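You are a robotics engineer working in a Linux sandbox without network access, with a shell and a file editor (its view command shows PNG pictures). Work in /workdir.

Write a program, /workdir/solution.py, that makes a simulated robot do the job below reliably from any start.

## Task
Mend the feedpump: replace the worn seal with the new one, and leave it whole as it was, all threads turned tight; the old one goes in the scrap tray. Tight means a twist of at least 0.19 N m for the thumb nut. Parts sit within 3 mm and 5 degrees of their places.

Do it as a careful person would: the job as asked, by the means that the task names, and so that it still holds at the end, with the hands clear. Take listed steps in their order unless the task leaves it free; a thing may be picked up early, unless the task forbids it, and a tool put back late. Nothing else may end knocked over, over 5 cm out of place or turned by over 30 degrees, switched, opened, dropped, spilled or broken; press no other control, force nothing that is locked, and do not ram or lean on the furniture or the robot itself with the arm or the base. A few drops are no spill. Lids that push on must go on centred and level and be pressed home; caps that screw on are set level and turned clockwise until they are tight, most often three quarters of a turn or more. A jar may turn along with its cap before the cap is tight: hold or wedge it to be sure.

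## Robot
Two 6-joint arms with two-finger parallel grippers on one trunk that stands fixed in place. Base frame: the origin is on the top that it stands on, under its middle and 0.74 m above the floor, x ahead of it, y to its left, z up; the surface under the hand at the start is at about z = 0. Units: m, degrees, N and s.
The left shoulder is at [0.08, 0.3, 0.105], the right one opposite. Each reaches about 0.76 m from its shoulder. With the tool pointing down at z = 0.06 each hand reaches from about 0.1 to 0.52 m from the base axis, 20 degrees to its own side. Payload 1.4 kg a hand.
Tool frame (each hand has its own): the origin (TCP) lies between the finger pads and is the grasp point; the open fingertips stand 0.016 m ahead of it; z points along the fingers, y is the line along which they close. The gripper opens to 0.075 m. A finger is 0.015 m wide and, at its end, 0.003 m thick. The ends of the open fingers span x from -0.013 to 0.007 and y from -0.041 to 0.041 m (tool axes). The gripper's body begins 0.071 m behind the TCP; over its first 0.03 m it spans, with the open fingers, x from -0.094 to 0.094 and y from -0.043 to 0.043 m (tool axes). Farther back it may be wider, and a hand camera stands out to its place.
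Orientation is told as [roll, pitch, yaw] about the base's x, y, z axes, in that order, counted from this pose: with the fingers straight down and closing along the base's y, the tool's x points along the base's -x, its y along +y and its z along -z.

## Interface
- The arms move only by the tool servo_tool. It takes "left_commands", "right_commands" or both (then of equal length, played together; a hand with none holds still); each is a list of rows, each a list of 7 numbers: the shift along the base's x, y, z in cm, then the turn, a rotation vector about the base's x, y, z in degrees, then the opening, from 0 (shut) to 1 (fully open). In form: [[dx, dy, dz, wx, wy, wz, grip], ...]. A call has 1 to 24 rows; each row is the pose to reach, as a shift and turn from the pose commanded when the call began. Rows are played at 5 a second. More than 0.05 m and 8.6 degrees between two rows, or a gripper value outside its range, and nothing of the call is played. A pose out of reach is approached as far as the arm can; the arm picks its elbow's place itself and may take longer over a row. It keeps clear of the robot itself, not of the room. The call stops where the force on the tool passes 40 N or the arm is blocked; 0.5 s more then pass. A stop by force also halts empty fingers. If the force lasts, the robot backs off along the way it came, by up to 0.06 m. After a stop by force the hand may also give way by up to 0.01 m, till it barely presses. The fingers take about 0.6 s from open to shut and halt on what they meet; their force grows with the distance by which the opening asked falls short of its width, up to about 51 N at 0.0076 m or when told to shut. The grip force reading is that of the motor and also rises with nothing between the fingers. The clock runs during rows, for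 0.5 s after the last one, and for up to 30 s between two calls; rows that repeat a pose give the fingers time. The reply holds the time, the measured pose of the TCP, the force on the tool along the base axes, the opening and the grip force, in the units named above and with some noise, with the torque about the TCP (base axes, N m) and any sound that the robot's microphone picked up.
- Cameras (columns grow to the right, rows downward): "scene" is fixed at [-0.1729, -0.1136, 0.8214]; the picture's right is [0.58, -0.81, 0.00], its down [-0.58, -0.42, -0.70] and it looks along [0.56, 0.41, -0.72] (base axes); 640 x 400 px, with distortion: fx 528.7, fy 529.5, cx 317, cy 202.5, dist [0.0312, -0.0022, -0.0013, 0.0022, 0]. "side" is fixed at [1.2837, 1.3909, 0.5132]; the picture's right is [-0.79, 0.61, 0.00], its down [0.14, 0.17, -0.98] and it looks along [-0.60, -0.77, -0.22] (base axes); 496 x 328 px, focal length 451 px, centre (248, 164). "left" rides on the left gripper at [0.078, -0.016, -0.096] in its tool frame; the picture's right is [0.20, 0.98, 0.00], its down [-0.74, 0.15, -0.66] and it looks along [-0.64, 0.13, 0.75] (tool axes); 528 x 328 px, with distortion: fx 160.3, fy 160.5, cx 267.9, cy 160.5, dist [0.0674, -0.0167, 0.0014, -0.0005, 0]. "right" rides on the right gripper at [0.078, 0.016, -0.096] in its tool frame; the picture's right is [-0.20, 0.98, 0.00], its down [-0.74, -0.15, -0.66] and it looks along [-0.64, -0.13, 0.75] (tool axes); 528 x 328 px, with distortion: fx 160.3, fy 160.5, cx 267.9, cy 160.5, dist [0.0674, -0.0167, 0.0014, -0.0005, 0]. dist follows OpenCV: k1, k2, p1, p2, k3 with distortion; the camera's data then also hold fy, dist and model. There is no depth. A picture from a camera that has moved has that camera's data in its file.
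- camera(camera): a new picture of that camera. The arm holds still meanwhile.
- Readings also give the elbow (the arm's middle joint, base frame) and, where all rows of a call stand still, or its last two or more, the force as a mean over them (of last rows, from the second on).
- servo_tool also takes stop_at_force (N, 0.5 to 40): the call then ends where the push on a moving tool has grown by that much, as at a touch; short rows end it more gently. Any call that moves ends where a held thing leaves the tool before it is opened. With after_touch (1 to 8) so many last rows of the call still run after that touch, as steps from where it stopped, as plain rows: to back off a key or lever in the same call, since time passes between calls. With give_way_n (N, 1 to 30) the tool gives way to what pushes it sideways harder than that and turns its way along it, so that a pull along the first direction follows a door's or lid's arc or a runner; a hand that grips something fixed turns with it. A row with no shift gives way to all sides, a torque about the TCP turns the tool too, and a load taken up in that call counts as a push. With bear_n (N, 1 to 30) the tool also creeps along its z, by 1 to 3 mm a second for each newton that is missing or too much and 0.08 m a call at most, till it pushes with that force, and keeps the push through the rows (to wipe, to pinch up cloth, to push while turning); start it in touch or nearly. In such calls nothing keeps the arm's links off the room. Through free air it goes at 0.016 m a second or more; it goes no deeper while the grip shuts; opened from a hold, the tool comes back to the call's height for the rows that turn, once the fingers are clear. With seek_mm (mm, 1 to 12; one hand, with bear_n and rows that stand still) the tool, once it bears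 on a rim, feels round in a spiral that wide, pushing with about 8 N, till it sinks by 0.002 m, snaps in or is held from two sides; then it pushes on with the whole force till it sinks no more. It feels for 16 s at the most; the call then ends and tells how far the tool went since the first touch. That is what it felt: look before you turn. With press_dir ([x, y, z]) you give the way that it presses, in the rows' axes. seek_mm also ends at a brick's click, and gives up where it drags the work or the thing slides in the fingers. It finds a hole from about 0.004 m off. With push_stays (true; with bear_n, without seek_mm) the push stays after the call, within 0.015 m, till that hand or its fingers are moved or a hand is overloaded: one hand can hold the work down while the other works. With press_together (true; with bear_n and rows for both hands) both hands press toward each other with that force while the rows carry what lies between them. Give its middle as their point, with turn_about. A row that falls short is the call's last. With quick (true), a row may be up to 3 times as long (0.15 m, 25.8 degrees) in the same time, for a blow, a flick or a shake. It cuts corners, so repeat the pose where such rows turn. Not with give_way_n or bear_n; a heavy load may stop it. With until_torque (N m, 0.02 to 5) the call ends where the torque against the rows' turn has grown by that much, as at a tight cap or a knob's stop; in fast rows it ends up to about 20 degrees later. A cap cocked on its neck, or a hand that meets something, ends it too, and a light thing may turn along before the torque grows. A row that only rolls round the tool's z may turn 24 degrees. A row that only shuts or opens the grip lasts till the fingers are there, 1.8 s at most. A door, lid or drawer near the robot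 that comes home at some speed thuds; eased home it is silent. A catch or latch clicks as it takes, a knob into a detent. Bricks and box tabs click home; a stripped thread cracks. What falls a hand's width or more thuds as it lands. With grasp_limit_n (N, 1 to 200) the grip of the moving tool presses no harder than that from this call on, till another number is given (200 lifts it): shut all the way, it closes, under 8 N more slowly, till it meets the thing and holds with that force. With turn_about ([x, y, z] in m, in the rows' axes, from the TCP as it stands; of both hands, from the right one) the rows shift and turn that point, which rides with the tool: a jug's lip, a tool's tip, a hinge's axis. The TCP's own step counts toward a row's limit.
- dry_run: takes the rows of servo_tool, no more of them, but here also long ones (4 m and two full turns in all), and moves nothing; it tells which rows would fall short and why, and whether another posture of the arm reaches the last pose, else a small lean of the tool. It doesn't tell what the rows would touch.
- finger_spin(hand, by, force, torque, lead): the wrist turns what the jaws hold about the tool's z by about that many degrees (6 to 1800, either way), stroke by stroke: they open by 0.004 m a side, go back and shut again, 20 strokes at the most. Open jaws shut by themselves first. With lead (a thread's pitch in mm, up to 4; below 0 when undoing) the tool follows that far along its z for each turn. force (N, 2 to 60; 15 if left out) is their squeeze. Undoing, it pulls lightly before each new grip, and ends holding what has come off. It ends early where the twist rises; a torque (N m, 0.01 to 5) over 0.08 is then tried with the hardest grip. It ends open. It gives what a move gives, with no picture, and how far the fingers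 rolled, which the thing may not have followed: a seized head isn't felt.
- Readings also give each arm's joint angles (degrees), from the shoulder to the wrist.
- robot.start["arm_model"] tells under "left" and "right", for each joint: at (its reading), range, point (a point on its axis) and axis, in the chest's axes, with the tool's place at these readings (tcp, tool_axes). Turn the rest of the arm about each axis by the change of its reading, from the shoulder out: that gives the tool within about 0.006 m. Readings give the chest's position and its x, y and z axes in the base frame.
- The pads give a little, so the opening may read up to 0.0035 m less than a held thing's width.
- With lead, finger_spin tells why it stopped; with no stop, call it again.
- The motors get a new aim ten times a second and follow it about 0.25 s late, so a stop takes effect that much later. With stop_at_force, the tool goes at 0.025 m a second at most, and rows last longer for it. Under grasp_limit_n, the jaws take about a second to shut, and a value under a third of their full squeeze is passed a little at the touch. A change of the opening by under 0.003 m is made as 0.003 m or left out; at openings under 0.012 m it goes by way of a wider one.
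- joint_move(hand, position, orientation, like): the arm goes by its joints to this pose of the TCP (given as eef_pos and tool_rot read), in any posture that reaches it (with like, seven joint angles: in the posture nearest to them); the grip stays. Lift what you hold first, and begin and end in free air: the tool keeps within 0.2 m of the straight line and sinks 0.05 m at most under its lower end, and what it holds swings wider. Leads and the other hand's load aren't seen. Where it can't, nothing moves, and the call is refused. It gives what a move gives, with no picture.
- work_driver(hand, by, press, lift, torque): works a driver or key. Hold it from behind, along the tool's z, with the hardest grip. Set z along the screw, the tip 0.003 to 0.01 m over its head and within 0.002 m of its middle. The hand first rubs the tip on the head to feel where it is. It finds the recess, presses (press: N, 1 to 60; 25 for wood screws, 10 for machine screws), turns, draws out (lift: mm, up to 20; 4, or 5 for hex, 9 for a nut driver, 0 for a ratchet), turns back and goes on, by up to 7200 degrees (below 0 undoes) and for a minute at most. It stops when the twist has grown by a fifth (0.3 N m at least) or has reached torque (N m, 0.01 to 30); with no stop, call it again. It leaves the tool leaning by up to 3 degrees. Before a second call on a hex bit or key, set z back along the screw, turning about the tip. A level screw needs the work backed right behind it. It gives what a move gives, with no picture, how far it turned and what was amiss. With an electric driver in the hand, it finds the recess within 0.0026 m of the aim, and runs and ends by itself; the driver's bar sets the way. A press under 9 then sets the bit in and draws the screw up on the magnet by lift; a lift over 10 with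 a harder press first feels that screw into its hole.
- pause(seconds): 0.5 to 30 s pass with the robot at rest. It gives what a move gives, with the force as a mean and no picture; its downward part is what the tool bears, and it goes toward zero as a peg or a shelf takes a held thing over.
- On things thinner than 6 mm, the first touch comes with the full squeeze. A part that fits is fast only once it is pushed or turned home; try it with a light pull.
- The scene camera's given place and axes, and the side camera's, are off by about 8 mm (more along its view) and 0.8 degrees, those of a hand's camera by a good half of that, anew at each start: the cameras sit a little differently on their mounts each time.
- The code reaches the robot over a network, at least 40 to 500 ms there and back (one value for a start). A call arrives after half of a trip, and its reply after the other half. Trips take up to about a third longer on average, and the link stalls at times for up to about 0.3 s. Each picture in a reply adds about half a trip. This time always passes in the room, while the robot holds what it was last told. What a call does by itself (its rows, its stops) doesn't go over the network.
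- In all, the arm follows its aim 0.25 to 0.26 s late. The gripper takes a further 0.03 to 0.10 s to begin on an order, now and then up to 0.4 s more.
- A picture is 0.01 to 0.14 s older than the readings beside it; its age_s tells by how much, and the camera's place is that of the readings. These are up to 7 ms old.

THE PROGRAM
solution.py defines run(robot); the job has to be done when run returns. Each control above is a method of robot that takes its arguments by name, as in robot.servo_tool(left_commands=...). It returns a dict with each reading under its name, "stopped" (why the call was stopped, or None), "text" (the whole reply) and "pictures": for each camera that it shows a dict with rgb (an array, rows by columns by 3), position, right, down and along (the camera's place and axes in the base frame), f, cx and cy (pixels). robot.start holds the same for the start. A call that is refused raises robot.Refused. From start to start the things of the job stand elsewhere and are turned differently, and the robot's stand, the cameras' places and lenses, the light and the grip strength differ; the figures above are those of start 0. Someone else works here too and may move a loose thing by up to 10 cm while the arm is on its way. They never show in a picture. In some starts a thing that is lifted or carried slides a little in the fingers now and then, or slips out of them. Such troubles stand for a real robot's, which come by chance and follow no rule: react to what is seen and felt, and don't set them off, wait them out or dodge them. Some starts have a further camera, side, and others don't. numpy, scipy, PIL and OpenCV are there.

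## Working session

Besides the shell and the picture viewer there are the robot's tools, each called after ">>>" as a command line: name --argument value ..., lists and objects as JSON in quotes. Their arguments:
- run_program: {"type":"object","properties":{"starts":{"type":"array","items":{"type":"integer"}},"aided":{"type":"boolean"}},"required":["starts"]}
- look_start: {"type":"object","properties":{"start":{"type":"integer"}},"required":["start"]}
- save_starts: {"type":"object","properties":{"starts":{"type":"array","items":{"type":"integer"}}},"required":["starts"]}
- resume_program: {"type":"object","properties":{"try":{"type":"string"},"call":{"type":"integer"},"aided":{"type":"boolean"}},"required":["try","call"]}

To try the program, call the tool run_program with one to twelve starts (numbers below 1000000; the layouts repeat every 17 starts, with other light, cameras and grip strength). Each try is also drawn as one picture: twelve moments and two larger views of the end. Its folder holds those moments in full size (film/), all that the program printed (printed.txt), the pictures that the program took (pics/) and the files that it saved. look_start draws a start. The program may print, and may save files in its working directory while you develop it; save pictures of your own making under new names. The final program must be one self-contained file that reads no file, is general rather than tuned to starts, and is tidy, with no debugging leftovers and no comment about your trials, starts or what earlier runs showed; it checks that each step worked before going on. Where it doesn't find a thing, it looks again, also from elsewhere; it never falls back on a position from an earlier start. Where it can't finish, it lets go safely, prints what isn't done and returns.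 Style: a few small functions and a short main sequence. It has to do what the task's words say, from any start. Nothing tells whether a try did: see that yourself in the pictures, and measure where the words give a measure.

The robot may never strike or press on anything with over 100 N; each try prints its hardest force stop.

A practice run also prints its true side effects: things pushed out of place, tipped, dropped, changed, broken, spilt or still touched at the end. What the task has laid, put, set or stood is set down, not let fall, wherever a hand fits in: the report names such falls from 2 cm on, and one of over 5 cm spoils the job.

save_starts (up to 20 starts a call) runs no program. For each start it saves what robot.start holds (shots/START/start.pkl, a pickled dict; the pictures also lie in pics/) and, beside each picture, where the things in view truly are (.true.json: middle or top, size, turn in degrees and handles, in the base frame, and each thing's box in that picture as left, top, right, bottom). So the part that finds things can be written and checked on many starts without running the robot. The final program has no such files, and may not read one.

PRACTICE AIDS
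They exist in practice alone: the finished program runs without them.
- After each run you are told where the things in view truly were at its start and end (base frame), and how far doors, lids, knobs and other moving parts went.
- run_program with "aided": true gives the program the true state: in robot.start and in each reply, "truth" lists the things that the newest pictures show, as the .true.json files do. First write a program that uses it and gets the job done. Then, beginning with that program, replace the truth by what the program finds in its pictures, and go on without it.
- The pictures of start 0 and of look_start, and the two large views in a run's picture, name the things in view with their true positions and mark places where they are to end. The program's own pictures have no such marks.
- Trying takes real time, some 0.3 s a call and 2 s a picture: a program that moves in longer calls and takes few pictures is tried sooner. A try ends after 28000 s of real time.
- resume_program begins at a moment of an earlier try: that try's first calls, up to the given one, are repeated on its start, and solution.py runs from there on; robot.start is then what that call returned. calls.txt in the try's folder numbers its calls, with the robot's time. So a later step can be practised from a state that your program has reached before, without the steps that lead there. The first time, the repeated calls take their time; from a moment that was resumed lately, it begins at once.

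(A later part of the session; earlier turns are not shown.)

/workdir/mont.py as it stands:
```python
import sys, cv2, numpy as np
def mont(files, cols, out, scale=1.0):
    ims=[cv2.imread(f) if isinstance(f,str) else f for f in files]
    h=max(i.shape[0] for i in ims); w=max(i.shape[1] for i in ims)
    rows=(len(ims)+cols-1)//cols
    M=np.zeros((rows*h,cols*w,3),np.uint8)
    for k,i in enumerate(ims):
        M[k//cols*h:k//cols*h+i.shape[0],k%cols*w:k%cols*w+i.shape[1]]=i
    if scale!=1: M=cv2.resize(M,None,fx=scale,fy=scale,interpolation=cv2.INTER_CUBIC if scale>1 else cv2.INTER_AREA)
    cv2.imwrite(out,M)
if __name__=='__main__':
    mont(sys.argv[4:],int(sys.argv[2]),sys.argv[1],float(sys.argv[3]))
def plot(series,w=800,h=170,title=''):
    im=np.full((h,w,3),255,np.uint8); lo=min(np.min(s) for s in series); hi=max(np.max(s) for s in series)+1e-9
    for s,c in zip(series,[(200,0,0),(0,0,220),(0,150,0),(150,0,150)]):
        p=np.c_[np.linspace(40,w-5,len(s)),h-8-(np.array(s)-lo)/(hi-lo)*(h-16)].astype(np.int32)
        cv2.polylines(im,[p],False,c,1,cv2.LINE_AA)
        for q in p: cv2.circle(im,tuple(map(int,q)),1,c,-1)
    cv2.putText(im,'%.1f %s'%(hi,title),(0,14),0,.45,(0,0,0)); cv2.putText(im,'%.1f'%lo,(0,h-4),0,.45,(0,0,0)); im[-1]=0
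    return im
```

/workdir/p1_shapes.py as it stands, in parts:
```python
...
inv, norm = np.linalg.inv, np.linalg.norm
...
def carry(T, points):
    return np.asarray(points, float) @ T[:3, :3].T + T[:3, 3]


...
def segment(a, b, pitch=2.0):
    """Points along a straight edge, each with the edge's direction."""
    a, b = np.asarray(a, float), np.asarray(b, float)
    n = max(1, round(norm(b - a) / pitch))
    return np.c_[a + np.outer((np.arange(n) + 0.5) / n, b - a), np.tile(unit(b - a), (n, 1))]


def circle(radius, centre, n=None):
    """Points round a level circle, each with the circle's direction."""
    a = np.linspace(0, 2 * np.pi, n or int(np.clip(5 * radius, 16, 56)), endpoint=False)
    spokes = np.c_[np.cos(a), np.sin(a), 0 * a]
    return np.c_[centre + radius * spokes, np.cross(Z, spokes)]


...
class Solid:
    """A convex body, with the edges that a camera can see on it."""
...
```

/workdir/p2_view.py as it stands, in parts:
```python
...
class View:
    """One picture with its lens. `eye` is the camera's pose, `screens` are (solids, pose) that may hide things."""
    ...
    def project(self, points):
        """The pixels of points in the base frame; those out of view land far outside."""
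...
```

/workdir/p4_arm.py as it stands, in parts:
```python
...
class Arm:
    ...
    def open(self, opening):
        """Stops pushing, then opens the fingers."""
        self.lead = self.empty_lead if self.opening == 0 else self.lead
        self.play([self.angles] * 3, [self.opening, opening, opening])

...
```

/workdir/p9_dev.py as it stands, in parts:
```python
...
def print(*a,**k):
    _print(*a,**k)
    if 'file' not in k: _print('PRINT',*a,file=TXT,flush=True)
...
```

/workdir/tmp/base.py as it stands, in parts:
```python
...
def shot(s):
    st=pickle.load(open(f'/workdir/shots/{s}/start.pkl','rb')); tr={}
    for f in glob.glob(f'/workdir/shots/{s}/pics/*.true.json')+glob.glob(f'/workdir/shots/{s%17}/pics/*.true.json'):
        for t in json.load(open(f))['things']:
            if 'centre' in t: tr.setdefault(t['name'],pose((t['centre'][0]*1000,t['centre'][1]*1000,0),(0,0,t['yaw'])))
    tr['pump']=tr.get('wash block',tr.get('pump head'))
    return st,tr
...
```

```bash
cat /tmp/bash_jobs.1000/b67aa83373f8/stdout; cd /workdir/tmp; cat > l1.py <<'EOF'
exec(open('/workdir/tmp/base.py').read())
TENT=[Solid([(x,y,z) for x in (-210,210) for y,z in ((-96.5,0),(96.5,0),(0,265))])]
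c=TENT[0].corners
E=np.vstack([segment(c[a],c[b],6) for a,b in ((0,1),(0,2),(1,2),(3,4),(3,5),(4,5),(0,3),(1,4),(2,5))])
ims=[]
for s in range(17):
    st,tr=shot(s); q=inv(tr['pump'])@tr['leaflet']; print(s,q[:2,3].round(),np.degrees(np.arctan2(q[1,0],q[0,0])).round(),carry(q,c[[0,3]])[:,:2].round().tolist())
    if s in (0,5,8,10,13,15):
        v=View(st['pictures']['scene']); a=v.rgb[...,::-1].astype(np.uint8).copy()
        for p in v.project(carry(tr['leaflet'],E[:,:3])): cv2.circle(a,(int(p[0]),int(p[1])),1,(0,0,255),-1)
        ims.append(a[:,160:])
cv2.imwrite('o.png',np.vstack([np.hstack(ims[:3]),np.hstack(ims[3:])]))
EOF
python3 l1.py
```

```text
18.2.2  nut [ -39 -145   13   90] OK 1.96 other 1.01  v3/6 39s
18.5.1  nut [-44 -54  15   0] OK 1.96 other 0.77  v3/3 31s
19.1.2  nut [ -42 -146   13   90] OK 1.64 other 1.09  v3/6 32s
19.1.3  nut [ -42 -146   13   90] OK 1.46 other 0.70  v3/6 32s
20.3.2  nut [ -40 -144   13   90] OK 1.37 other 0.46  v3/6 23s
21.3.1  nut [-79  -6  15   0] OK 1.37 other 0.54  v3/3 30s
23.2.1  nut [ 11   4 118   0] OK 2.57 other 0.81  v3/3 32s
23.3.1  nut [-28   0 130   0] OK 2.20 other 0.83  v6/6 47s
25.2.1  nut [-173  -23   13   90] OK 1.60 other 1.01  v6/6 58s
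25.2.2  nut [-173  -23   13   90] OK 1.45 other 0.43  v3/6 25s
25.2.3  nut [-173  -23   13   90] OK 1.52 other 0.67  v6/6 62s
26.3.1  nut [  5   1 118   0] OK 1.58 other 0.33  v3/6 30s
26.3.2  nut [  5   1 118   0] none 0.92 other 0.92 [-116.  298. -105.] t90 v3/3 22s
26.3.3  nut [  5   1 118   0] none 1.17 other 1.17 [  98.  275. -112.] t179 v6/6 40s
good 12 of 14
27.2.1  nut [ -4   6 121  28] OK 2.21 other 0.95  v3/6 40s
27.2.2  nut [ -4   6 121  28] WRONG 1.48 other 1.48 [ -27.  174. -109.] t90 v3/3 32s
27.2.3  nut [ -4   6 121  28] WRONG 1.52 other 1.52 [ -47.  233. -114.] t180 v6/6 73s
29.2.1  nut [-111  -22   13   90] OK 1.50 other 0.62  v6/6 45s
29.2.2  nut [-111  -22   13   90] OK 1.43 other 0.92  v6/6 42s
29.4.1  nut [  2   4 118   0] OK 1.89 other 0.84  v3/6 32s
29.5.2  nut [-151  -42   13   90] OK 1.64 other 0.65  v6/6 60s
31.4.2  nut [-154  -38   13   90] OK 1.58 other 0.42  v3/6 19s
31.4.3  nut [-154  -38   13   90] OK 1.51 other 0.44  v3/6 22s
31.5.1  nut [-80   1  15   0] OK 1.68 other 0.54  v3/6 27s
31.5.2  nut [-80   1  15   0] WRONG 1.44 other 1.44 [ 77. 326.  -2.] t90 v6/6 42s
32.4.1  nut [-83 -98  13  90] OK 1.71 other 1.05  v6/6 61s
32.4.2  nut [-83 -98  13  90] none 1.09 other 1.09 [204. 373.  -6.] t180 v6/6 31s
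32.4.3  nut [-83 -98  13  90] none 1.13 other 1.13 [ 14. 383.  -7.] t0 v6/6 34s
good 9 of 14
0 [ 66. 320.] -17.0 [[-163.0, 289.0], [238.0, 167.0]]
1 [ 28. 317.] -9.0 [[-194.0, 254.0], [221.0, 189.0]]
2 [-45. 335.] 13.0 [[-228.0, 194.0], [181.0, 288.0]]
3 [-55. 281.] -11.0 [[-280.0, 227.0], [133.0, 147.0]]
4 [ -4. 293.] -3.0 [[-219.0, 207.0], [200.0, 185.0]]
5 [ 34. 294.] -10.0 [[-190.0, 236.0], [224.0, 163.0]]
6 [-70. 380.] 3.0 [[-275.0, 272.0], [145.0, 294.0]]
7 [-98. 343.] -5.0 [[-316.0, 265.0], [103.0, 229.0]]
8 [113. 321.] 8.0 [[-81.0, 196.0], [335.0, 255.0]]
9 [ 11. 336.] -10.0 [[-213.0, 277.0], [201.0, 204.0]]
10 [ 81. 247.] 19.0 [[-87.0, 88.0], [311.0, 225.0]]
11 [ 74. 282.] 20.0 [[-90.0, 120.0], [305.0, 263.0]]
12 [-83. 387.] 1.0 [[-292.0, 287.0], [128.0, 295.0]]
13 [-31. 344.] 13.0 [[-214.0, 202.0], [195.0, 297.0]]
14 [-106.  378.] 1.0 [[-314.0, 277.0], [106.0, 285.0]]
15 [ 25. 329.] 10.0 [[-165.0, 197.0], [249.0, 270.0]]
16 [-30. 249.] -9.0 [[-252.0, 186.0], [163.0, 121.0]]
```

View /workdir/tmp/o.png

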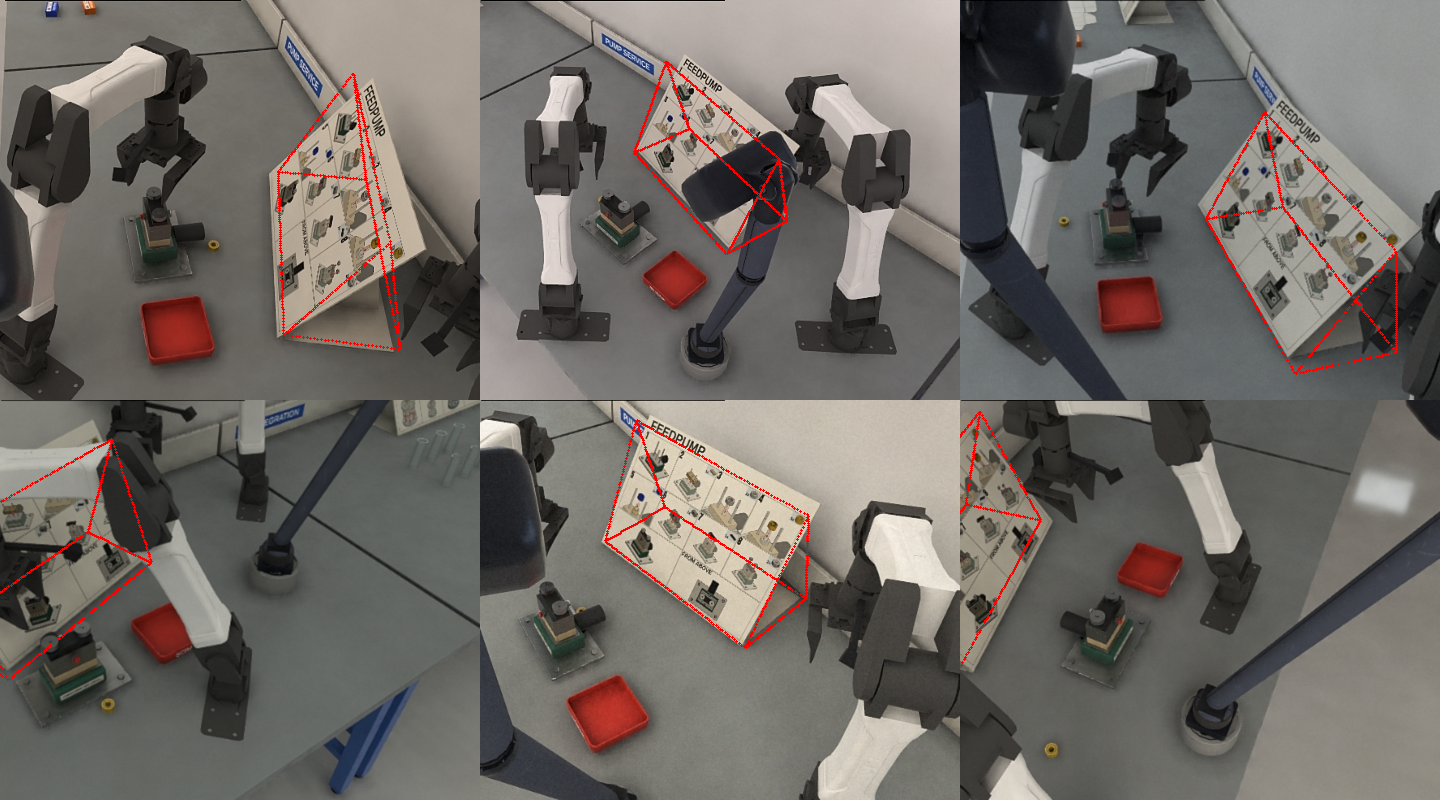

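```bash
cd /workdir && wc -l p*.py && cat build.sh && cat p1_shapes.py p2_view.py
```

```text
  153 p1_shapes.py
  181 p2_view.py
   88 p3_things.py
  204 p4_arm.py
  760 p5_job.py
  137 p9_dev.py
 1523 total
cat p1_shapes.py p2_view.py p3_things.py p4_arm.py p5_job.py > solution.py
[ "$1" = final ] || cat p9_dev.py >> solution.py
python3 -c "import ast;ast.parse(open('solution.py').read())"
"""Replaces the feed pump's worn seal with the new one, with one arm guided by its hand camera.

Lengths are in mm, angles in degrees, poses are 4 x 4 matrices.
"""
from functools import cache, lru_cache, partial
from itertools import product

import cv2
import numpy as np
from scipy.optimize import least_squares
from scipy.spatial import ConvexHull
from scipy.spatial.transform import Rotation

# ---------------------------------------------------------------- geometry

X, Y, Z = np.eye(3)
inv, norm = np.linalg.inv, np.linalg.norm


def pose(shift=(0, 0, 0), turn=(0, 0, 0)):
    """A pose from a shift and a rotation vector."""
    T = np.eye(4)
    T[:3, :3] = cv2.Rodrigues(np.radians(np.asarray(turn, float)))[0]
    T[:3, 3] = shift
    return T


def carry(T, points):
    return np.asarray(points, float) @ T[:3, :3].T + T[:3, 3]


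def unit(v):
    return v / np.maximum(norm(v, axis=-1, keepdims=True), 1e-9)


def difference(A, B):
    """The shift and turn, in base axes, that take pose B to pose A."""
    return np.r_[A[:3, 3] - B[:3, 3], Rotation.from_matrix(A[:3, :3] @ B[:3, :3].T).as_rotvec(degrees=True)]


def moved(T, step):
    """Pose T after such a shift and turn."""
    return pose(T[:3, 3] + step[:3], step[3:]) @ pose(-T[:3, 3]) @ T


def raised(T, by):
    return pose(Z * by) @ T


def apart(A, B):
    """The level distance between two poses."""
    return norm((A - B)[:2, 3])


def freedom(mm=0, deg=0, pivot=(0, 0, 0)):
    """The ways in which a pose is uncertain: one twist (shift, turn) per column."""
    shifts, turns = np.eye(3) * mm, np.eye(3) * deg
    twists = np.block([[shifts, 0 * shifts], [np.cross(pivot, np.radians(turns)), turns]]).T
    return twists[:, twists.any(axis=0)]


def segment(a, b, pitch=2.0):
    """Points along a straight edge, each with the edge's direction."""
    a, b = np.asarray(a, float), np.asarray(b, float)
    n = max(1, round(norm(b - a) / pitch))
    return np.c_[a + np.outer((np.arange(n) + 0.5) / n, b - a), np.tile(unit(b - a), (n, 1))]


def circle(radius, centre, n=None):
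    """Points round a level circle, each with the circle's direction."""
    a = np.linspace(0, 2 * np.pi, n or int(np.clip(5 * radius, 16, 56)), endpoint=False)
    spokes = np.c_[np.cos(a), np.sin(a), 0 * a]
    return np.c_[centre + radius * spokes, np.cross(Z, spokes)]


def carry_edges(T, edges):
    return np.c_[carry(T, edges[:, :3]), edges[:, 3:] @ T[:3, :3].T]


# ---------------------------------------------------------------- shapes

class Solid:
    """A convex body, with the edges that a camera can see on it."""

    def __init__(self, corners, lines=(), colour=None):
        self.corners, self.lines, self.colour = np.asarray(corners, float), np.reshape(lines, (-1, 6)), colour
        hull = ConvexHull(self.corners)
        self.planes = np.unique(hull.equations.round(6), axis=0)
        pairs = {tuple(sorted(pair)) for a, b, c in hull.simplices for pair in ((a, b), (b, c), (c, a))}
        wire = np.vstack([self.corners] + [segment(*self.corners[[a, b]], 3)[:, :3] for a, b in sorted(pairs)])
        self.wire = wire[np.unique(np.floor(wire / 3), axis=0, return_index=True)[1]]

    def edges(self, eye):
        return self.lines

    def surface(self, rng, n=600):
        middle = self.corners.mean(axis=0)
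        rays = rng.standard_normal((n, 3)) * np.ptp(self.corners, axis=0)
        depth = -(self.planes[:, :3] @ middle + self.planes[:, 3])
        return middle + rays / (rays @ self.planes[:, :3].T / depth).max(axis=1)[:, None]

    def gap(self, points):
        return (self.planes[:, :3] @ points.T + self.planes[:, 3:]).max(axis=0).min()

    def hides(self, points, eye, skin=0.3):
        normals, offsets = self.planes[:, :3].T, self.planes[:, 3] + skin
        start, end = points @ normals + offsets, eye @ normals + offsets
        crossing = start / np.where(start == end, 1e-9, start - end)
        enter = np.where(start > 0, np.where(end > 0, 2, crossing), 0).max(axis=1)
        leave = np.where((start <= 0) & (end > 0), crossing, 1).min(axis=1)
        return enter < leave


class Box(Solid):
    """An upright box with half sizes a and b, from height z0 to z1, perhaps with marks on it."""

    def __init__(self, a, b, z0, z1, marks=(), colour=None):
        c = [(x, y, z) for x in (-a, a) for y in (-b, b) for z in (z0, z1)]
        lines = [segment(c[i], c[i + k]) for i in range(8) for k in (1, 2, 4) if not i & k]
        super().__init__(c, np.vstack([*lines, *marks]), colour)


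class Round(Solid):
    """An upright cylinder from height z0 to z1, perhaps with marks on it."""

    def __init__(self, radius, z0, z1, marks=(), colour=None):
        self.radius, self.ends = radius, (z0, z1)
        corners = np.vstack([circle(radius, Z * z, 20)[:, :3] for z in self.ends])
        super().__init__(corners, np.vstack([*(circle(radius, Z * z) for z in self.ends), *marks]), colour)

    def edges(self, eye):
        graze = np.arccos(min(1, self.radius / max(np.hypot(*eye[:2]), 1e-9)))
        sides = [segment(*[(self.radius * np.cos(a), self.radius * np.sin(a), z) for z in self.ends], 1.5)
                 for a in np.arctan2(eye[1], eye[0]) + np.array([graze, -graze])]
        return np.vstack([self.lines] + sides)


class Placed(Solid):
    """A copy of a solid at pose T."""

    def __init__(self, solid, T):
        super().__init__(carry(T, solid.corners))
        self.solid, self.at = solid, T

    def edges(self, eye):
        return carry_edges(self.at, self.solid.edges(carry(inv(self.at), eye)))


def gap_between(solids, T, others, U):
    """The free space between solids at pose T and others at pose U; below 0 where they overlap."""
    mine, theirs = (np.vstack([solid.wire for solid in group]) for group in (solids, others))
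    mine, theirs = carry(inv(U) @ T, mine), carry(inv(T) @ U, theirs)
    return min(*(solid.gap(mine) for solid in others), *(solid.gap(theirs) for solid in solids))


# ---------------------------------------------------------------- pictures

class View:
    """One picture with its lens. `eye` is the camera's pose, `screens` are (solids, pose) that may hide things."""

    def __init__(self, picture):
        self.rgb = np.asarray(picture["rgb"], np.float32)
        self.size = np.array(self.rgb.shape[1::-1])
        self.f = np.array([picture["f"], picture.get("fy", picture["f"])])
        self.centre = np.array([picture["cx"], picture["cy"]])
        self.dist = np.array(picture.get("dist", np.zeros(5)), float)
        self.eye, self.screens, self.shaded = pose(1000 * np.array(picture["position"])), [], False
        self.eye[:3, :3] = Rotation.from_matrix(np.array([picture[k] for k in ("right", "down", "along")]).T).as_matrix()

    def project(self, points):
        """The pixels of points in the base frame; those out of view land far outside."""
        points = carry(inv(self.eye), points)
        x, y = (points[..., i] / np.maximum(points[..., 2], 1e-3) for i in (0, 1))
        k1, k2, p1, p2, k3 = self.dist
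        r2 = np.minimum(x * x + y * y, 3.5)
        gain = 1 + r2 * (k1 + r2 * (k2 + r2 * k3))
        u, v = x * gain + 2 * p1 * x * y + p2 * (r2 + 2 * x * x), y * gain + 2 * p2 * x * y + p1 * (r2 + 2 * y * y)
        return np.clip(np.stack([u, v], -1) * self.f + self.centre, -9999, 9999)

    def patches(self, solid, near):
        """Places on the bench where a patch of the solid's colour puts it, the likeliest by size and nearness first."""
        _, _, stats, middles = cv2.connectedComponentsWithStats((self.maps(0)[1][solid.colour] > 0.5).astype(np.uint8))
        lens = np.array([[self.f[0], 0, self.centre[0]], [0, self.f[1], self.centre[1]], [0, 0, 1]])
        rays = np.c_[cv2.undistortPoints(middles[:, None], lens, self.dist)[:, 0], np.ones(len(middles))] @ self.eye[:3, :3].T
        depths = (solid.corners[:, 2].mean() - self.eye[2, 3]) / np.minimum(rays[:, 2], -0.01)
        spots = (self.eye[:3, 3] + rays * depths[:, None]) * (1, 1, 0)
        sizes = stats[:, cv2.CC_STAT_AREA] * (depths / self.f[0]) ** 2 / np.ptp(solid.corners[:, :2], axis=0).prod()
        odd = np.abs(np.log(sizes)) + norm(spots - near[:3, 3], axis=1) / 200
        return [pose(spots[k]) for k in np.argsort(odd) if k and stats[k, cv2.CC_STAT_AREA] > 3 and norm(spots[k]) < 900]

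    def look_up(self, image, pixels, *layer):
        u, v = (np.clip(pixels[..., i] + 0.5, 0, self.size[i] - 1).astype(int) for i in (0, 1))
        return image[(*layer, v, u)]

    @lru_cache(maxsize=8)
    def maps(self, blur):
        """The picture's edge maps and colour maps, blurred by so many pixels."""
        if not blur:
            return edge_maps(self.rgb), colour_maps(self.rgb)
        lines, colours = self.maps(0)
        return np.array([cv2.GaussianBlur(m, (0, 0), blur) for m in lines]), {k: cv2.GaussianBlur(m, (0, 0), blur) for k, m in colours.items()}

    def unhidden(self, points, solids, T):
        """Those points, on solids at pose T, that the picture shows."""
        pixels = self.project(carry(T, points[:, :3]))
        points = points[((pixels > 3) & (pixels < self.size - 4)).all(axis=1)]
        for others, U in [(solids, T)] + [screen for screen in self.screens if screen[0] is not solids]:
            to_theirs, eye = inv(U) @ T, carry(inv(U), self.eye[:3, 3])
            for solid in others:
                if solid.gap(eye[None]) > 0:
                    points = points[~solid.hides(carry(to_theirs, points[:, :3]), eye)]
        return points

    def edges(self, solids, T):
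        eye = carry(inv(T), self.eye[:3, 3])
        return self.unhidden(np.vstack([solid.edges(eye) for solid in solids]), solids, T)

    def paint(self, solids, T):
        """The colour of each coloured solid in view, with points on its visible faces. Dark holes do not show in the shade."""
        rng = np.random.default_rng(0)
        painted = [solid for solid in solids if solid.colour and not (self.shaded and solid.colour == "dark")]
        paint = [(solid.colour, self.unhidden(solid.surface(rng), solids, T)[:80]) for solid in painted]
        return [(colour, points) for colour, points in paint if len(points) > 3]

    def tint(self, solids, T):
        """How well the picture's colours suit solids at pose T, from 0 to 1."""
        shares = [self.look_up(self.maps(0)[1][colour], self.project(carry(T, points))).mean() for colour, points in self.paint(solids, T)]
        return min(1, 2.5 * max(shares, default=1))

    def flow(self, points, T, ways):
        """The pixels of points at pose T, and how they move with each of the ways."""
        moves = ways[:3].T[:, None] + np.cross(np.radians(ways[3:].T)[:, None], points)
        pixels = self.project(carry(T, points))
        return pixels, ((self.project(carry(T, points + 0.01 * moves)) - pixels) / 0.01).transpose(1, 2, 0)

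    def normals(self, edges, T):
        along = self.project(carry(T, edges[:, :3] + 0.01 * edges[:, 3:])) - self.project(carry(T, edges[:, :3]))
        return unit(along)[:, ::-1] * (1, -1)

    def match(self, pixels, normals, reach):
        """For each edge point, the offset to the likeliest edge in the picture and how clear that edge is."""
        offsets = np.arange(-2.5 * reach - 0.5, 2.5 * reach + 0.6, 0.5)
        spots, along = pixels[:, None] + normals[:, None] * offsets[:, None], normals[:, ::-1] * (1, -1)
        step = sum(side * cv2.remap(self.rgb, (spots + (0.6 * side * normals + t * along)[:, None]).astype(np.float32), None,
                                    cv2.INTER_CUBIC, borderMode=cv2.BORDER_REPLICATE) for side in (-1, 1) for t in (-1, 0, 1))
        contrast = norm(step, axis=-1) / 3 ** 1.5
        left, middle, right = contrast[:, :-2], contrast[:, 1:-1], contrast[:, 2:]
        clear = np.where((middle >= left) & (middle > right), middle ** 2 / (middle ** 2 + 36), 0)
        best = np.argmax(clear * np.sqrt(middle) * np.exp(-0.5 * (offsets[1:-1] / reach) ** 2), axis=1)
        a, b, c, clear = (m[np.arange(len(best)), best] for m in (left, middle, right, clear))
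        return offsets[1:-1][best] + np.clip(0.25 * (a - c) / np.minimum(a - 2 * b + c, -1e-6), -0.25, 0.25), clear


def colour_maps(rgb):
    """How much each pixel looks like each of the colours of the job, from 0 to 1."""
    logs, grey = np.log(cv2.GaussianBlur(rgb, (0, 0), 0.7) + 12), np.clip(rgb.mean(axis=-1), 12, 255)
    warm, lush = logs[..., 0] - logs[..., 2], logs[..., 1] - logs[..., 0]
    warm, lush = warm - np.median(warm), lush - np.median(lush)

    def above(value, low, high):
        return np.clip((value - low) / (high - low), 0, 1)

    yellow = above(warm + lush, 0.3, 0.55) * above(lush, -0.42, -0.32)
    return {"green": above(lush, 0.12, 0.35) * above(warm + lush, -0.08, 0.02),
            "red": above(-lush, 0.45, 0.8),
            "tan": above(warm, 0.12, 0.28) * above(-warm, -0.75, -0.6) * above(lush, -0.35, -0.25) * (1 - cv2.dilate(yellow, np.ones((5, 5)))),
            "yellow": yellow,
            "blue": above(-warm - lush, 0.3, 0.6),
            "dark": above(cv2.medianBlur(grey.astype(np.uint8), 21) / grey, 1.2, 1.7)}


def edge_maps(rgb):
    """How clear an edge is at each pixel, for eight directions of its normal."""
    smooth = cv2.GaussianBlur(rgb, (0, 0), 0.7)
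    gx, gy = (cv2.Sobel(smooth, -1, dx, 1 - dx) / 8 for dx in (1, 0))
    maps = np.array([norm(gx * np.cos(a) + gy * np.sin(a), axis=-1) for a in np.arange(8) * np.pi / 8])
    return ((maps - 0.8 * maps.mean(axis=0)) / (maps.max(axis=0) + 8)).astype(np.float32)


def search(view, solids, T, ways, blurs, tries):
    """Samples poses of solids round T, from coarse to fine, for the best match of edges and colours. Also gives its score."""
    rng, n = np.random.default_rng(0), ways.shape[1]
    amount, spread, score = np.zeros(n), np.eye(n), 0.0
    for blur in blurs:
        edges = rng.permutation(view.edges(solids, T))[:200]
        if len(edges) < 20:
            return T, 0.0
        lines, colours = view.maps(blur)
        normals, (pixels, flow) = view.normals(edges, T), view.flow(edges[:, :3], T, ways)
        bins = np.round(np.arctan2(normals[:, 1], normals[:, 0]) * 8 / np.pi).astype(int) % 8
        paint = [(colours[colour], *view.flow(points, T, ways)) for colour, points in view.paint(solids, T)]
        step = np.zeros(n)
        for _ in range(3):
            steps = np.vstack([step, step + rng.standard_normal((tries, n)) @ spread.T])
            scores = view.look_up(lines, pixels + np.tensordot(steps, flow, (1, 2)), bins).mean(axis=1) * (1 + blur)
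            for image, spots, moves in paint:
                scores += 0.5 * view.look_up(image, spots + np.tensordot(steps, moves, (1, 2))).mean(axis=1) / len(paint)
            scores -= 0.004 * ((amount + steps) ** 2).sum(axis=1)
            step, score = steps[np.argmax(scores)], scores.max()
            spread = np.linalg.cholesky(np.cov(steps[np.argsort(-scores)[:max(tries // 40, 12)]].T) + 1e-4 * np.eye(n))
        amount += step
        T = T @ pose(*(ways @ step).reshape(2, 3))
        spread = 1.5 * spread + 0.1 * np.eye(n)
    return T, float(score)


def fit(view, solids, T, ways):
    """Refines the pose T of solids along the given ways. Also gives the share of their edges that it found."""
    amount = np.zeros(ways.shape[1])
    for reach in (2, 1.5, 1, 0.7, 0.7):
        edges = view.edges(solids, T)
        if len(edges) < 20:
            return T, 0.0
        normals, (pixels, flow) = view.normals(edges, T), view.flow(edges[:, :3], T, ways)
        offset, clear = view.match(pixels, normals, reach)
        J, step = np.einsum("ni,nik->nk", normals, flow), 0 * amount
        for _ in range(5):
            weight = 2 * clear / (1 + ((offset - J @ step) / (0.6 * reach)) ** 2) ** 2
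            step = np.linalg.solve(J.T * weight @ J + np.eye(len(step)), J.T @ (weight * offset) - amount)
        amount += step
        T = T @ pose(*(ways @ step).reshape(2, 3))
    return T, float(np.mean(clear * (np.abs(offset - J @ step) < 0.7)))


def follow(view, solids, T, ways):
    """The pose of solids that are known to be near T, and how well they fit there."""
    return fit(view, solids, search(view, solids, T, ways, (1.5, 0.8), 800)[0], ways)


def find(view, solids, starts, ways, most=3):
    """The best fits of solids, as (pose, share), from many rough starting poses."""
    rough = sorted((search(view, solids, T, ways, (3,), 300) for T in starts), key=lambda found: -found[1])
    fine = [fit(view, solids, search(view, solids, T, ways, (3, 1.5, 0.8), 2000)[0], ways) for T, _ in rough[:most]]
    return sorted(fine, key=lambda found: -found[1])
```

```bash
cd /workdir && cat p3_things.py
```

```text
# ---------------------------------------------------------------- the things of the job

DOWN = np.diag([-1.0, 1.0, -1.0, 1.0])
FULL_OPENING, FINGERTIP = 75, 16
FINGER_OUTLINE = np.array([[5.5, 23.2, -49.9], [5.4, 7.4, -11.7], [5.2, 4.7, 4.2], [5.2, 2.3, 17], [3.2, 0.2, 16],
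                           [-5.9, 0.2, 16], [-16.8, 0, 3.5], [-48.3, 2, -32]])
FINGER_KNEE = [[5.4, 0, -12], [5.4, 7.6, -12], [-31, 0, -12], [-31, 7.6, -12]]
FINGER_PIECES = (FINGER_KNEE + [[5.3, 0, 16.5], [5.3, 2.5, 16.5], [-6, 0, 16.5], [-6, 2.5, 16.5]],
                 FINGER_KNEE + [[7, 0, -70], [7, 32, -70], [-65, 0, -55], [-65, 26, -55]])
GRIPPER_BODY = Box(94, 48, -125, -64)


@cache
def gripper(width):
    """The gripper's solids in the tool's frame, at this opening."""
    return [Solid((piece + Y * width / 2) * (1, side, 1)) for piece in FINGER_PIECES for side in (1, -1)] + [GRIPPER_BODY]


def finger_outline(width):
    """The fingers' edges as the hand camera sees them, on a token body that hides nothing."""
    outlines = [(FINGER_OUTLINE + Y * width / 2) * (1, side, 1) for side in (1, -1)]
    lines = [segment(a, b, 3) for outline in outlines for a, b in zip(outline, outline[1:])]
    return [Solid([0 * X, 0.1 * X, 0.1 * Y, 0.1 * Z], np.vstack(lines))]


# The pump's frame: x along the line of its studs, y toward its motor, z up from the bench.
STUDS, STUD_TOP, PLUNGER_TOP, PLATE_TOP, TRAY_FLOOR = (28, -28), 126, 95.3, 8.2, 4
PUMP = [Box(84.3, 54.3, 0, PLATE_TOP), Box(47.3, 32.8, PLATE_TOP, 40, colour="green"), Box(43.9, 26, 40, 46),
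        Box(38.8, 19.9, 46, 62.4, colour="tan"), Placed(Round(16.9, 33, 92.8), pose(Z * 28, -90 * X))]
POSTS = [Solid(Round(radius, z0, z1).corners + X * x) for x, radius, z0, z1 in
         [(0, 11.5, 62, 70), (0, 4.5, 70, PLUNGER_TOP), *((x, 2.5, 62, STUD_TOP) for x in STUDS)]]
BOLTS = [Solid(Round(6, PLATE_TOP, 12.5).corners + (x, y, 0)) for x in (-70, 70) for y in (-40, 40)]
QUARTERS = [pose(turn=Z * turn) for turn in range(0, 360, 90)]
TRAY_RIM = np.vstack([carry_edges(T, segment((54, -47, 25), (54, 47, 25))) for T in QUARTERS])
TRAY = [Solid(Box(54, 54, 0, TRAY_FLOOR).corners, TRAY_RIM, "red")] + [Solid(carry(T, Box(2, 54, 0, 25).corners + 52 * X)) for T in QUARTERS]
HOLE = Round(2.4, -0.4, 0).corners
HEAD = [Box(38.8, 19.8, 0, 40, [circle(3.4, (x, 0, 40)) for x in STUDS]), Solid(Box(6, 34, 24, 36).corners),
        *(Solid(HOLE + (x, 0, 40), colour="dark") for x in STUDS)]
BAR = [Box(38.8, 12.9, 0, 8.7, [circle(3.4, (x, 0, 8.7)) for x in STUDS])]
NUT = [Round(13.1, 3.8, 12.9, [circle(3, Z * 12.9)]), Round(8.6, 0, 3.8, [circle(3, 0 * Z)]),
       *(Solid(HOLE + Z * z, colour="dark") for z in (12.9, 0.4))]
COLLAR = [Round(11, 0, 9, [circle(5.4, Z * 9)], "blue")]
NEW_SEAL = [Round(10.5, 0, 10, colour="yellow")]
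WORN_SEAL = [Round(10.5, 0, 10, [circle(4.5, Z * 10)], "tan")]
ROBOT_FOOT = [Box(45, 105, 0, 10), Round(60, 0, 160)]
MAST = [Round(55, 0, 400)]
GOOD_FIT, FAINT_FIT = 0.42, 0.27


class Thing:
    """Something on the bench. `turns` are the headings to try when looking for it, `berth` the room to leave round it.

    `tips` holds the tilts at which it can lie, each with the weight to give to a sighting of it so.
    """

    def __init__(self, name, solids, turns=(0,), berth=22, at=None):
        self.name, self.solids, self.turns, self.berth, self.at = name, list(solids), turns, berth, at
        self.last_at, self.may_hang, self.tips, self.middle = None, False, {0: 1}, solids[0].corners.mean(axis=0)
        self.painted = next((solid for solid in solids if solid.colour), None)
        self.least_fit = FAINT_FIT if self.painted and isinstance(self, Part) else GOOD_FIT

    def tipped(self, angle):
        """Its pose when it is tipped by this angle about its y axis and stands on the origin."""
        T = pose(turn=angle * Y)
        corners = carry(T, np.vstack([solid.corners for solid in self.solids]))
        return pose(-corners.min(axis=0) * Z - carry(T, self.middle) * X) @ T


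class Part(Thing):
    """A part that rests at `seat` on the pump, round a post that ends at `post`; screwed tight it sits `thread` lower.

    The fingers take it across its `width`, `hold` along its x from its middle, with one of the `leans`.
    """

    def __init__(self, name, solids, width, seat, post, hold=0, leans=(0, 12, 24, 36), turns=(0,), berth=28, thread=0):
        super().__init__(name, solids, turns, berth)
        self.width, self.seat, self.post, self.hold, self.leans = width, pose(seat), post, hold, leans
        self.round, self.height = isinstance(solids[0], Round), solids[0].corners[:, 2].max()
        self.home, self.envelope, self.misses = raised(self.seat, -thread), Box(45, 36, 0, post + self.height), []
        self.tips = {0: 1, 90: 0.95, 180: 1.25} if thread else {0: 1, 90: 0.95} if self.round else {0: 1}
        self.seated = [Placed(solid, self.home) for solid in solids]

    def grip(self, lean, turn=0, rise=0):
        """The tool's pose in the part's frame, with the fingers' lowest corner `rise` above the part's foot."""
        T = pose(turn=Z * turn) @ pose(X * self.hold, Z * 180) @ DOWN @ pose(turn=-lean * Y) @ pose(-FINGERTIP * Z)
        return raised(T, rise - carry(T, FINGER_PIECES[0])[:, 2].min())
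```

```bash
cd /workdir && cat p4_arm.py
```

```text
# ---------------------------------------------------------------- the arm

JOINTS = [0, 1, 3, 4, 5, 6]
SHAKE, MOST_SAG = np.array([0.8, 1.3, -1.3, 1.0, 1.0, 0.9]), 2.0


class Setback(Exception):
    """Something is not as it should be, and the step has to begin again."""


class Chain:
    """The kinematics of one arm, in the base frame."""

    def __init__(self, start, hand):
        model, chest = start["arm_model"][hand], np.array(start["chest position"])
        self.at, self.range = np.array(model["at"])[JOINTS], np.array(model["range"])[JOINTS]
        self.points, self.axes = 1000 * (np.array(model["point"])[JOINTS] + chest), unit(np.array(model["axis"])[JOINTS])
        self.tool = pose(1000 * (model["tcp"] + chest))
        self.tool[:3, :3] = Rotation.from_matrix(np.array(model["tool_axes"]).T).as_matrix()
        self.shoulder = self.points[0] * (1, 1, 0)

    def forward(self, angles):
        """The tool's pose, and its shift and turn for a degree of each joint."""
        T, points, axes = np.eye(4), [], []
        for point, axis, angle in zip(self.points, self.axes, angles - self.at):
            points.append(carry(T, point))
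            axes.append(T[:3, :3] @ axis)
            joint = pose(point, axis * angle)
            joint[:3, 3] -= joint[:3, :3] @ point
            T = T @ joint
        T = T @ self.tool
        return T, np.c_[np.cross(np.radians(axes), T[:3, 3] - points), axes].T

    def solve(self, goal):
        """The joint angles for a tool pose; far beyond the joints' range if there are none."""
        angles = np.array([0, 20, 80, 80, 90, 0.0])
        for _ in range(30):
            T, J = self.forward(angles)
            miss = difference(goal, T)
            if np.abs(miss).max() < 0.002:
                return angles
            step = np.linalg.solve(J.T @ J + 1e-4 * np.eye(6), J.T @ miss)
            angles += step * min(1, 30 / np.abs(step).max())
        return np.full(6, 999.0)

    def margin(self, angles):
        """How many degrees the joints have left."""
        return min(np.min(angles - self.range[:, 0]), np.min(self.range[:, 1] - angles))


class Arm:
    """One arm. It takes true poses: `offsets` and `bias` correct its readings, `lead` makes up for its sag."""

    def __init__(self, robot, hand):
        self.robot, self.hand, self.chain = robot, hand, Chain(robot.start, hand)
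        self.offsets, self.bias, self.lead, self.empty_lead = np.zeros((4, 6))
        self.note(robot.start)
        self.sent, self.aim, self.opening = self.read, self.angles, FULL_OPENING
        self.mount = self.given_mount = inv(self.read) @ View(robot.start["pictures"][hand]).eye

    def note(self, reply):
        turn = Rotation.from_euler("xyz", reply[self.hand + "_tool_rot"], degrees=True).as_rotvec(degrees=True)
        self.read = pose(1000 * np.array(reply[self.hand + "_eef_pos"]), turn) @ DOWN
        self.angles = self.chain.solve(self.read)
        self.width, self.stopped = 1000 * reply[self.hand + "_width"], reply.get("stopped") or ""

    def pose_at(self, angles):
        return moved(self.chain.forward(angles + self.offsets)[0], self.bias)

    def angles_for(self, tool):
        return self.chain.solve(moved(tool, -self.bias)) - self.offsets

    @property
    def tool(self):
        return self.pose_at(self.angles)

    def margin(self, tool):
        return self.chain.margin(self.angles_for(tool))

    def above(self, point, height, swing=0):
        """The upright hand over a point, turned by swing from facing away from its shoulder."""
        x, y, _ = point - self.chain.shoulder
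        return pose((*point[:2], height), Z * (np.degrees(np.arctan2(y, x)) + swing)) @ DOWN

    def leaned(self, tool, margin=2):
        """The pose, leaned about the fingertips and away from the shoulder as far as the wrist needs."""
        tip = carry(tool, FINGERTIP * Z)
        axis = np.cross(unit((tip - self.chain.shoulder) * (1, 1, 0)), Z)
        leans = (pose(tip, axis * angle) @ pose(-tip) @ tool for angle in [*range(6), *range(6, 46, 3)])
        return next((T for T in leans if self.margin(T) > margin), tool)

    def play(self, way, openings=None, **options):
        """Runs through a list of joint angles, each with its opening."""
        if min(map(self.chain.margin, way)) < -3:
            raise Setback("a pose is out of reach")
        rows, last, longest = [], self.sent, np.array([45, 8.4]) * (3 if options.get("quick") else 1)
        for angles, opening in zip(way, openings or [self.opening] * len(way)):
            step = difference(self.chain.forward(angles + self.lead)[0], last)
            n = int(max(norm(step.reshape(2, 3), axis=1) / longest)) + 1
            rows += [(moved(last, step * k / n), opening) for k in range(1, n + 1)]
            last = rows[-1][0]
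        for first in range(0, len(rows), 24):
            part = rows[first:first + 24]
            commands = [np.r_[difference(T, self.sent) * (0.1, 0.1, 0.1, 1, 1, 1), opening / FULL_OPENING].tolist() for T, opening in part]
            self.note(self.robot.servo_tool(**{self.hand + "_commands": commands}, **options))
            (self.sent, self.opening), self.aim = part[-1], way[-1]
            if self.stopped:
                self.sent, self.aim, self.lead, self.empty_lead = self.read, self.angles, np.zeros(6), np.zeros(6)
                if "until_torque" in options and ("torque" in self.stopped or "left the tool" in self.stopped):
                    return
                raise Setback(self.stopped)

    def line(self, goal, pace):
        start = self.pose_at(self.aim)
        step = difference(goal, start)
        n = int(max(norm(step[:3]) / pace, norm(step[3:]) / 8.2)) + 1
        return [self.angles_for(moved(start, step * k / n)) for k in range(1, n + 1)]

    def move(self, goal, pace=25):
        self.play(self.line(goal, pace))

    def rise(self, by):
        self.move(self.leaned(raised(self.tool, by)), pace=10)

    def ease(self, goal, pace=12, rests=0):
        """Goes straight to the goal and, after so many rows of rest, works the joints' friction off with a small fading shake."""
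        way = self.line(goal, pace)
        self.play(way[:-1] + way[-1:] * rests + [way[-1] + SHAKE * (1 - k / 10) * (-1) ** k for k in range(11)])

    def settle(self, goal, within=1.0, pace=12):
        """Eases to a goal in free air till the hand is there, learning how the arm sags."""
        for _ in range(4):
            self.ease(goal, pace)
            lead = self.lead + self.aim - self.angles
            if np.abs(lead).max() > (MOST_SAG if self.opening else 2 * MOST_SAG):
                self.lead = self.empty_lead = np.zeros(6)
                raise Setback("something is in the hand's way")
            self.lead = lead
            if norm(difference(goal, self.tool)) < within:
                return

    def rub(self, goal, radius=8):
        """Circles round a goal that lies beyond what the hand touches, so that a hole finds its post."""
        ks = np.arange(24)
        radii = radius * np.minimum(1, np.minimum(0.3 + ks / 8, (24 - ks) / 4))
        self.play([self.angles_for(pose((r * np.cos(0.7 * k), r * np.sin(0.7 * k), 1)) @ goal) for k, r in zip(ks, radii)])
        self.ease(goal)

    def touch_down(self, goal, deepest=15):
        """Lowers the hand past the goal till something bears it. Gives how high above the goal that is."""
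        for depth in range(5, deepest + 1, 5):
            self.ease(raised(goal, -depth), pace=5, rests=2)
            height = (self.tool - goal)[2, 3]
            if height > 2 - depth:
                break
        return height

    def shut(self):
        self.empty_lead = self.lead
        self.play([self.aim] * 2, [0, 0])

    def open(self, opening):
        """Stops pushing, then opens the fingers."""
        self.lead = self.empty_lead if self.opening == 0 else self.lead
        self.play([self.angles] * 3, [self.opening, opening, opening])

    def look(self):
        view = View(self.robot.camera(camera=self.hand)["pictures"][self.hand])
        self.angles = self.chain.solve(view.eye @ inv(self.given_mount))
        return view

    def find_mount(self):
        """Finds where the hand camera truly sits, from the open fingers in its picture."""
        view = self.look()
        view.eye = self.given_mount
        fingers, share = find(view, finger_outline(self.width), [np.eye(4)], freedom(4, 0.3, view.eye[:3, 3]))[0]
        self.mount = inv(fingers) @ self.given_mount
        return share


class Survey:
    """Where the pump stands and how the arm's joints are off, from the sightings of the pump."""

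    def __init__(self, arm, guess):
        self.arm, self.guess, self.sightings, self.values = arm, guess, [], np.r_[arm.offsets, 0, 0, 0]

    def pump(self, values):
        return moved(self.guess, np.r_[values[6:8], 0, 0, 0, values[8]])

    def add(self, tool):
        """Takes the tool's pose in the pump's frame, as just seen. Gives the pump's pose."""
        arm = self.arm
        self.sightings.append((arm.angles, tool))

        def misses(values):
            pump = self.pump(values)
            return np.concatenate([difference(pump @ seen, arm.chain.forward(angles + values[:6])[0]) / (0.8, 0.8, 0.8, 0.2, 0.2, 0.2)
                                   for angles, seen in self.sightings] + [values / (1, 2.5, 2.5, 2.5, 2, 2, 20, 20, 5)])
        self.values = least_squares(misses, self.values, loss="soft_l1", max_nfev=8).x
        arm.offsets = self.values[:6]
        arm.bias = difference(self.pump(self.values) @ tool, arm.chain.forward(arm.angles + arm.offsets)[0])
        return self.pump(self.values)
```

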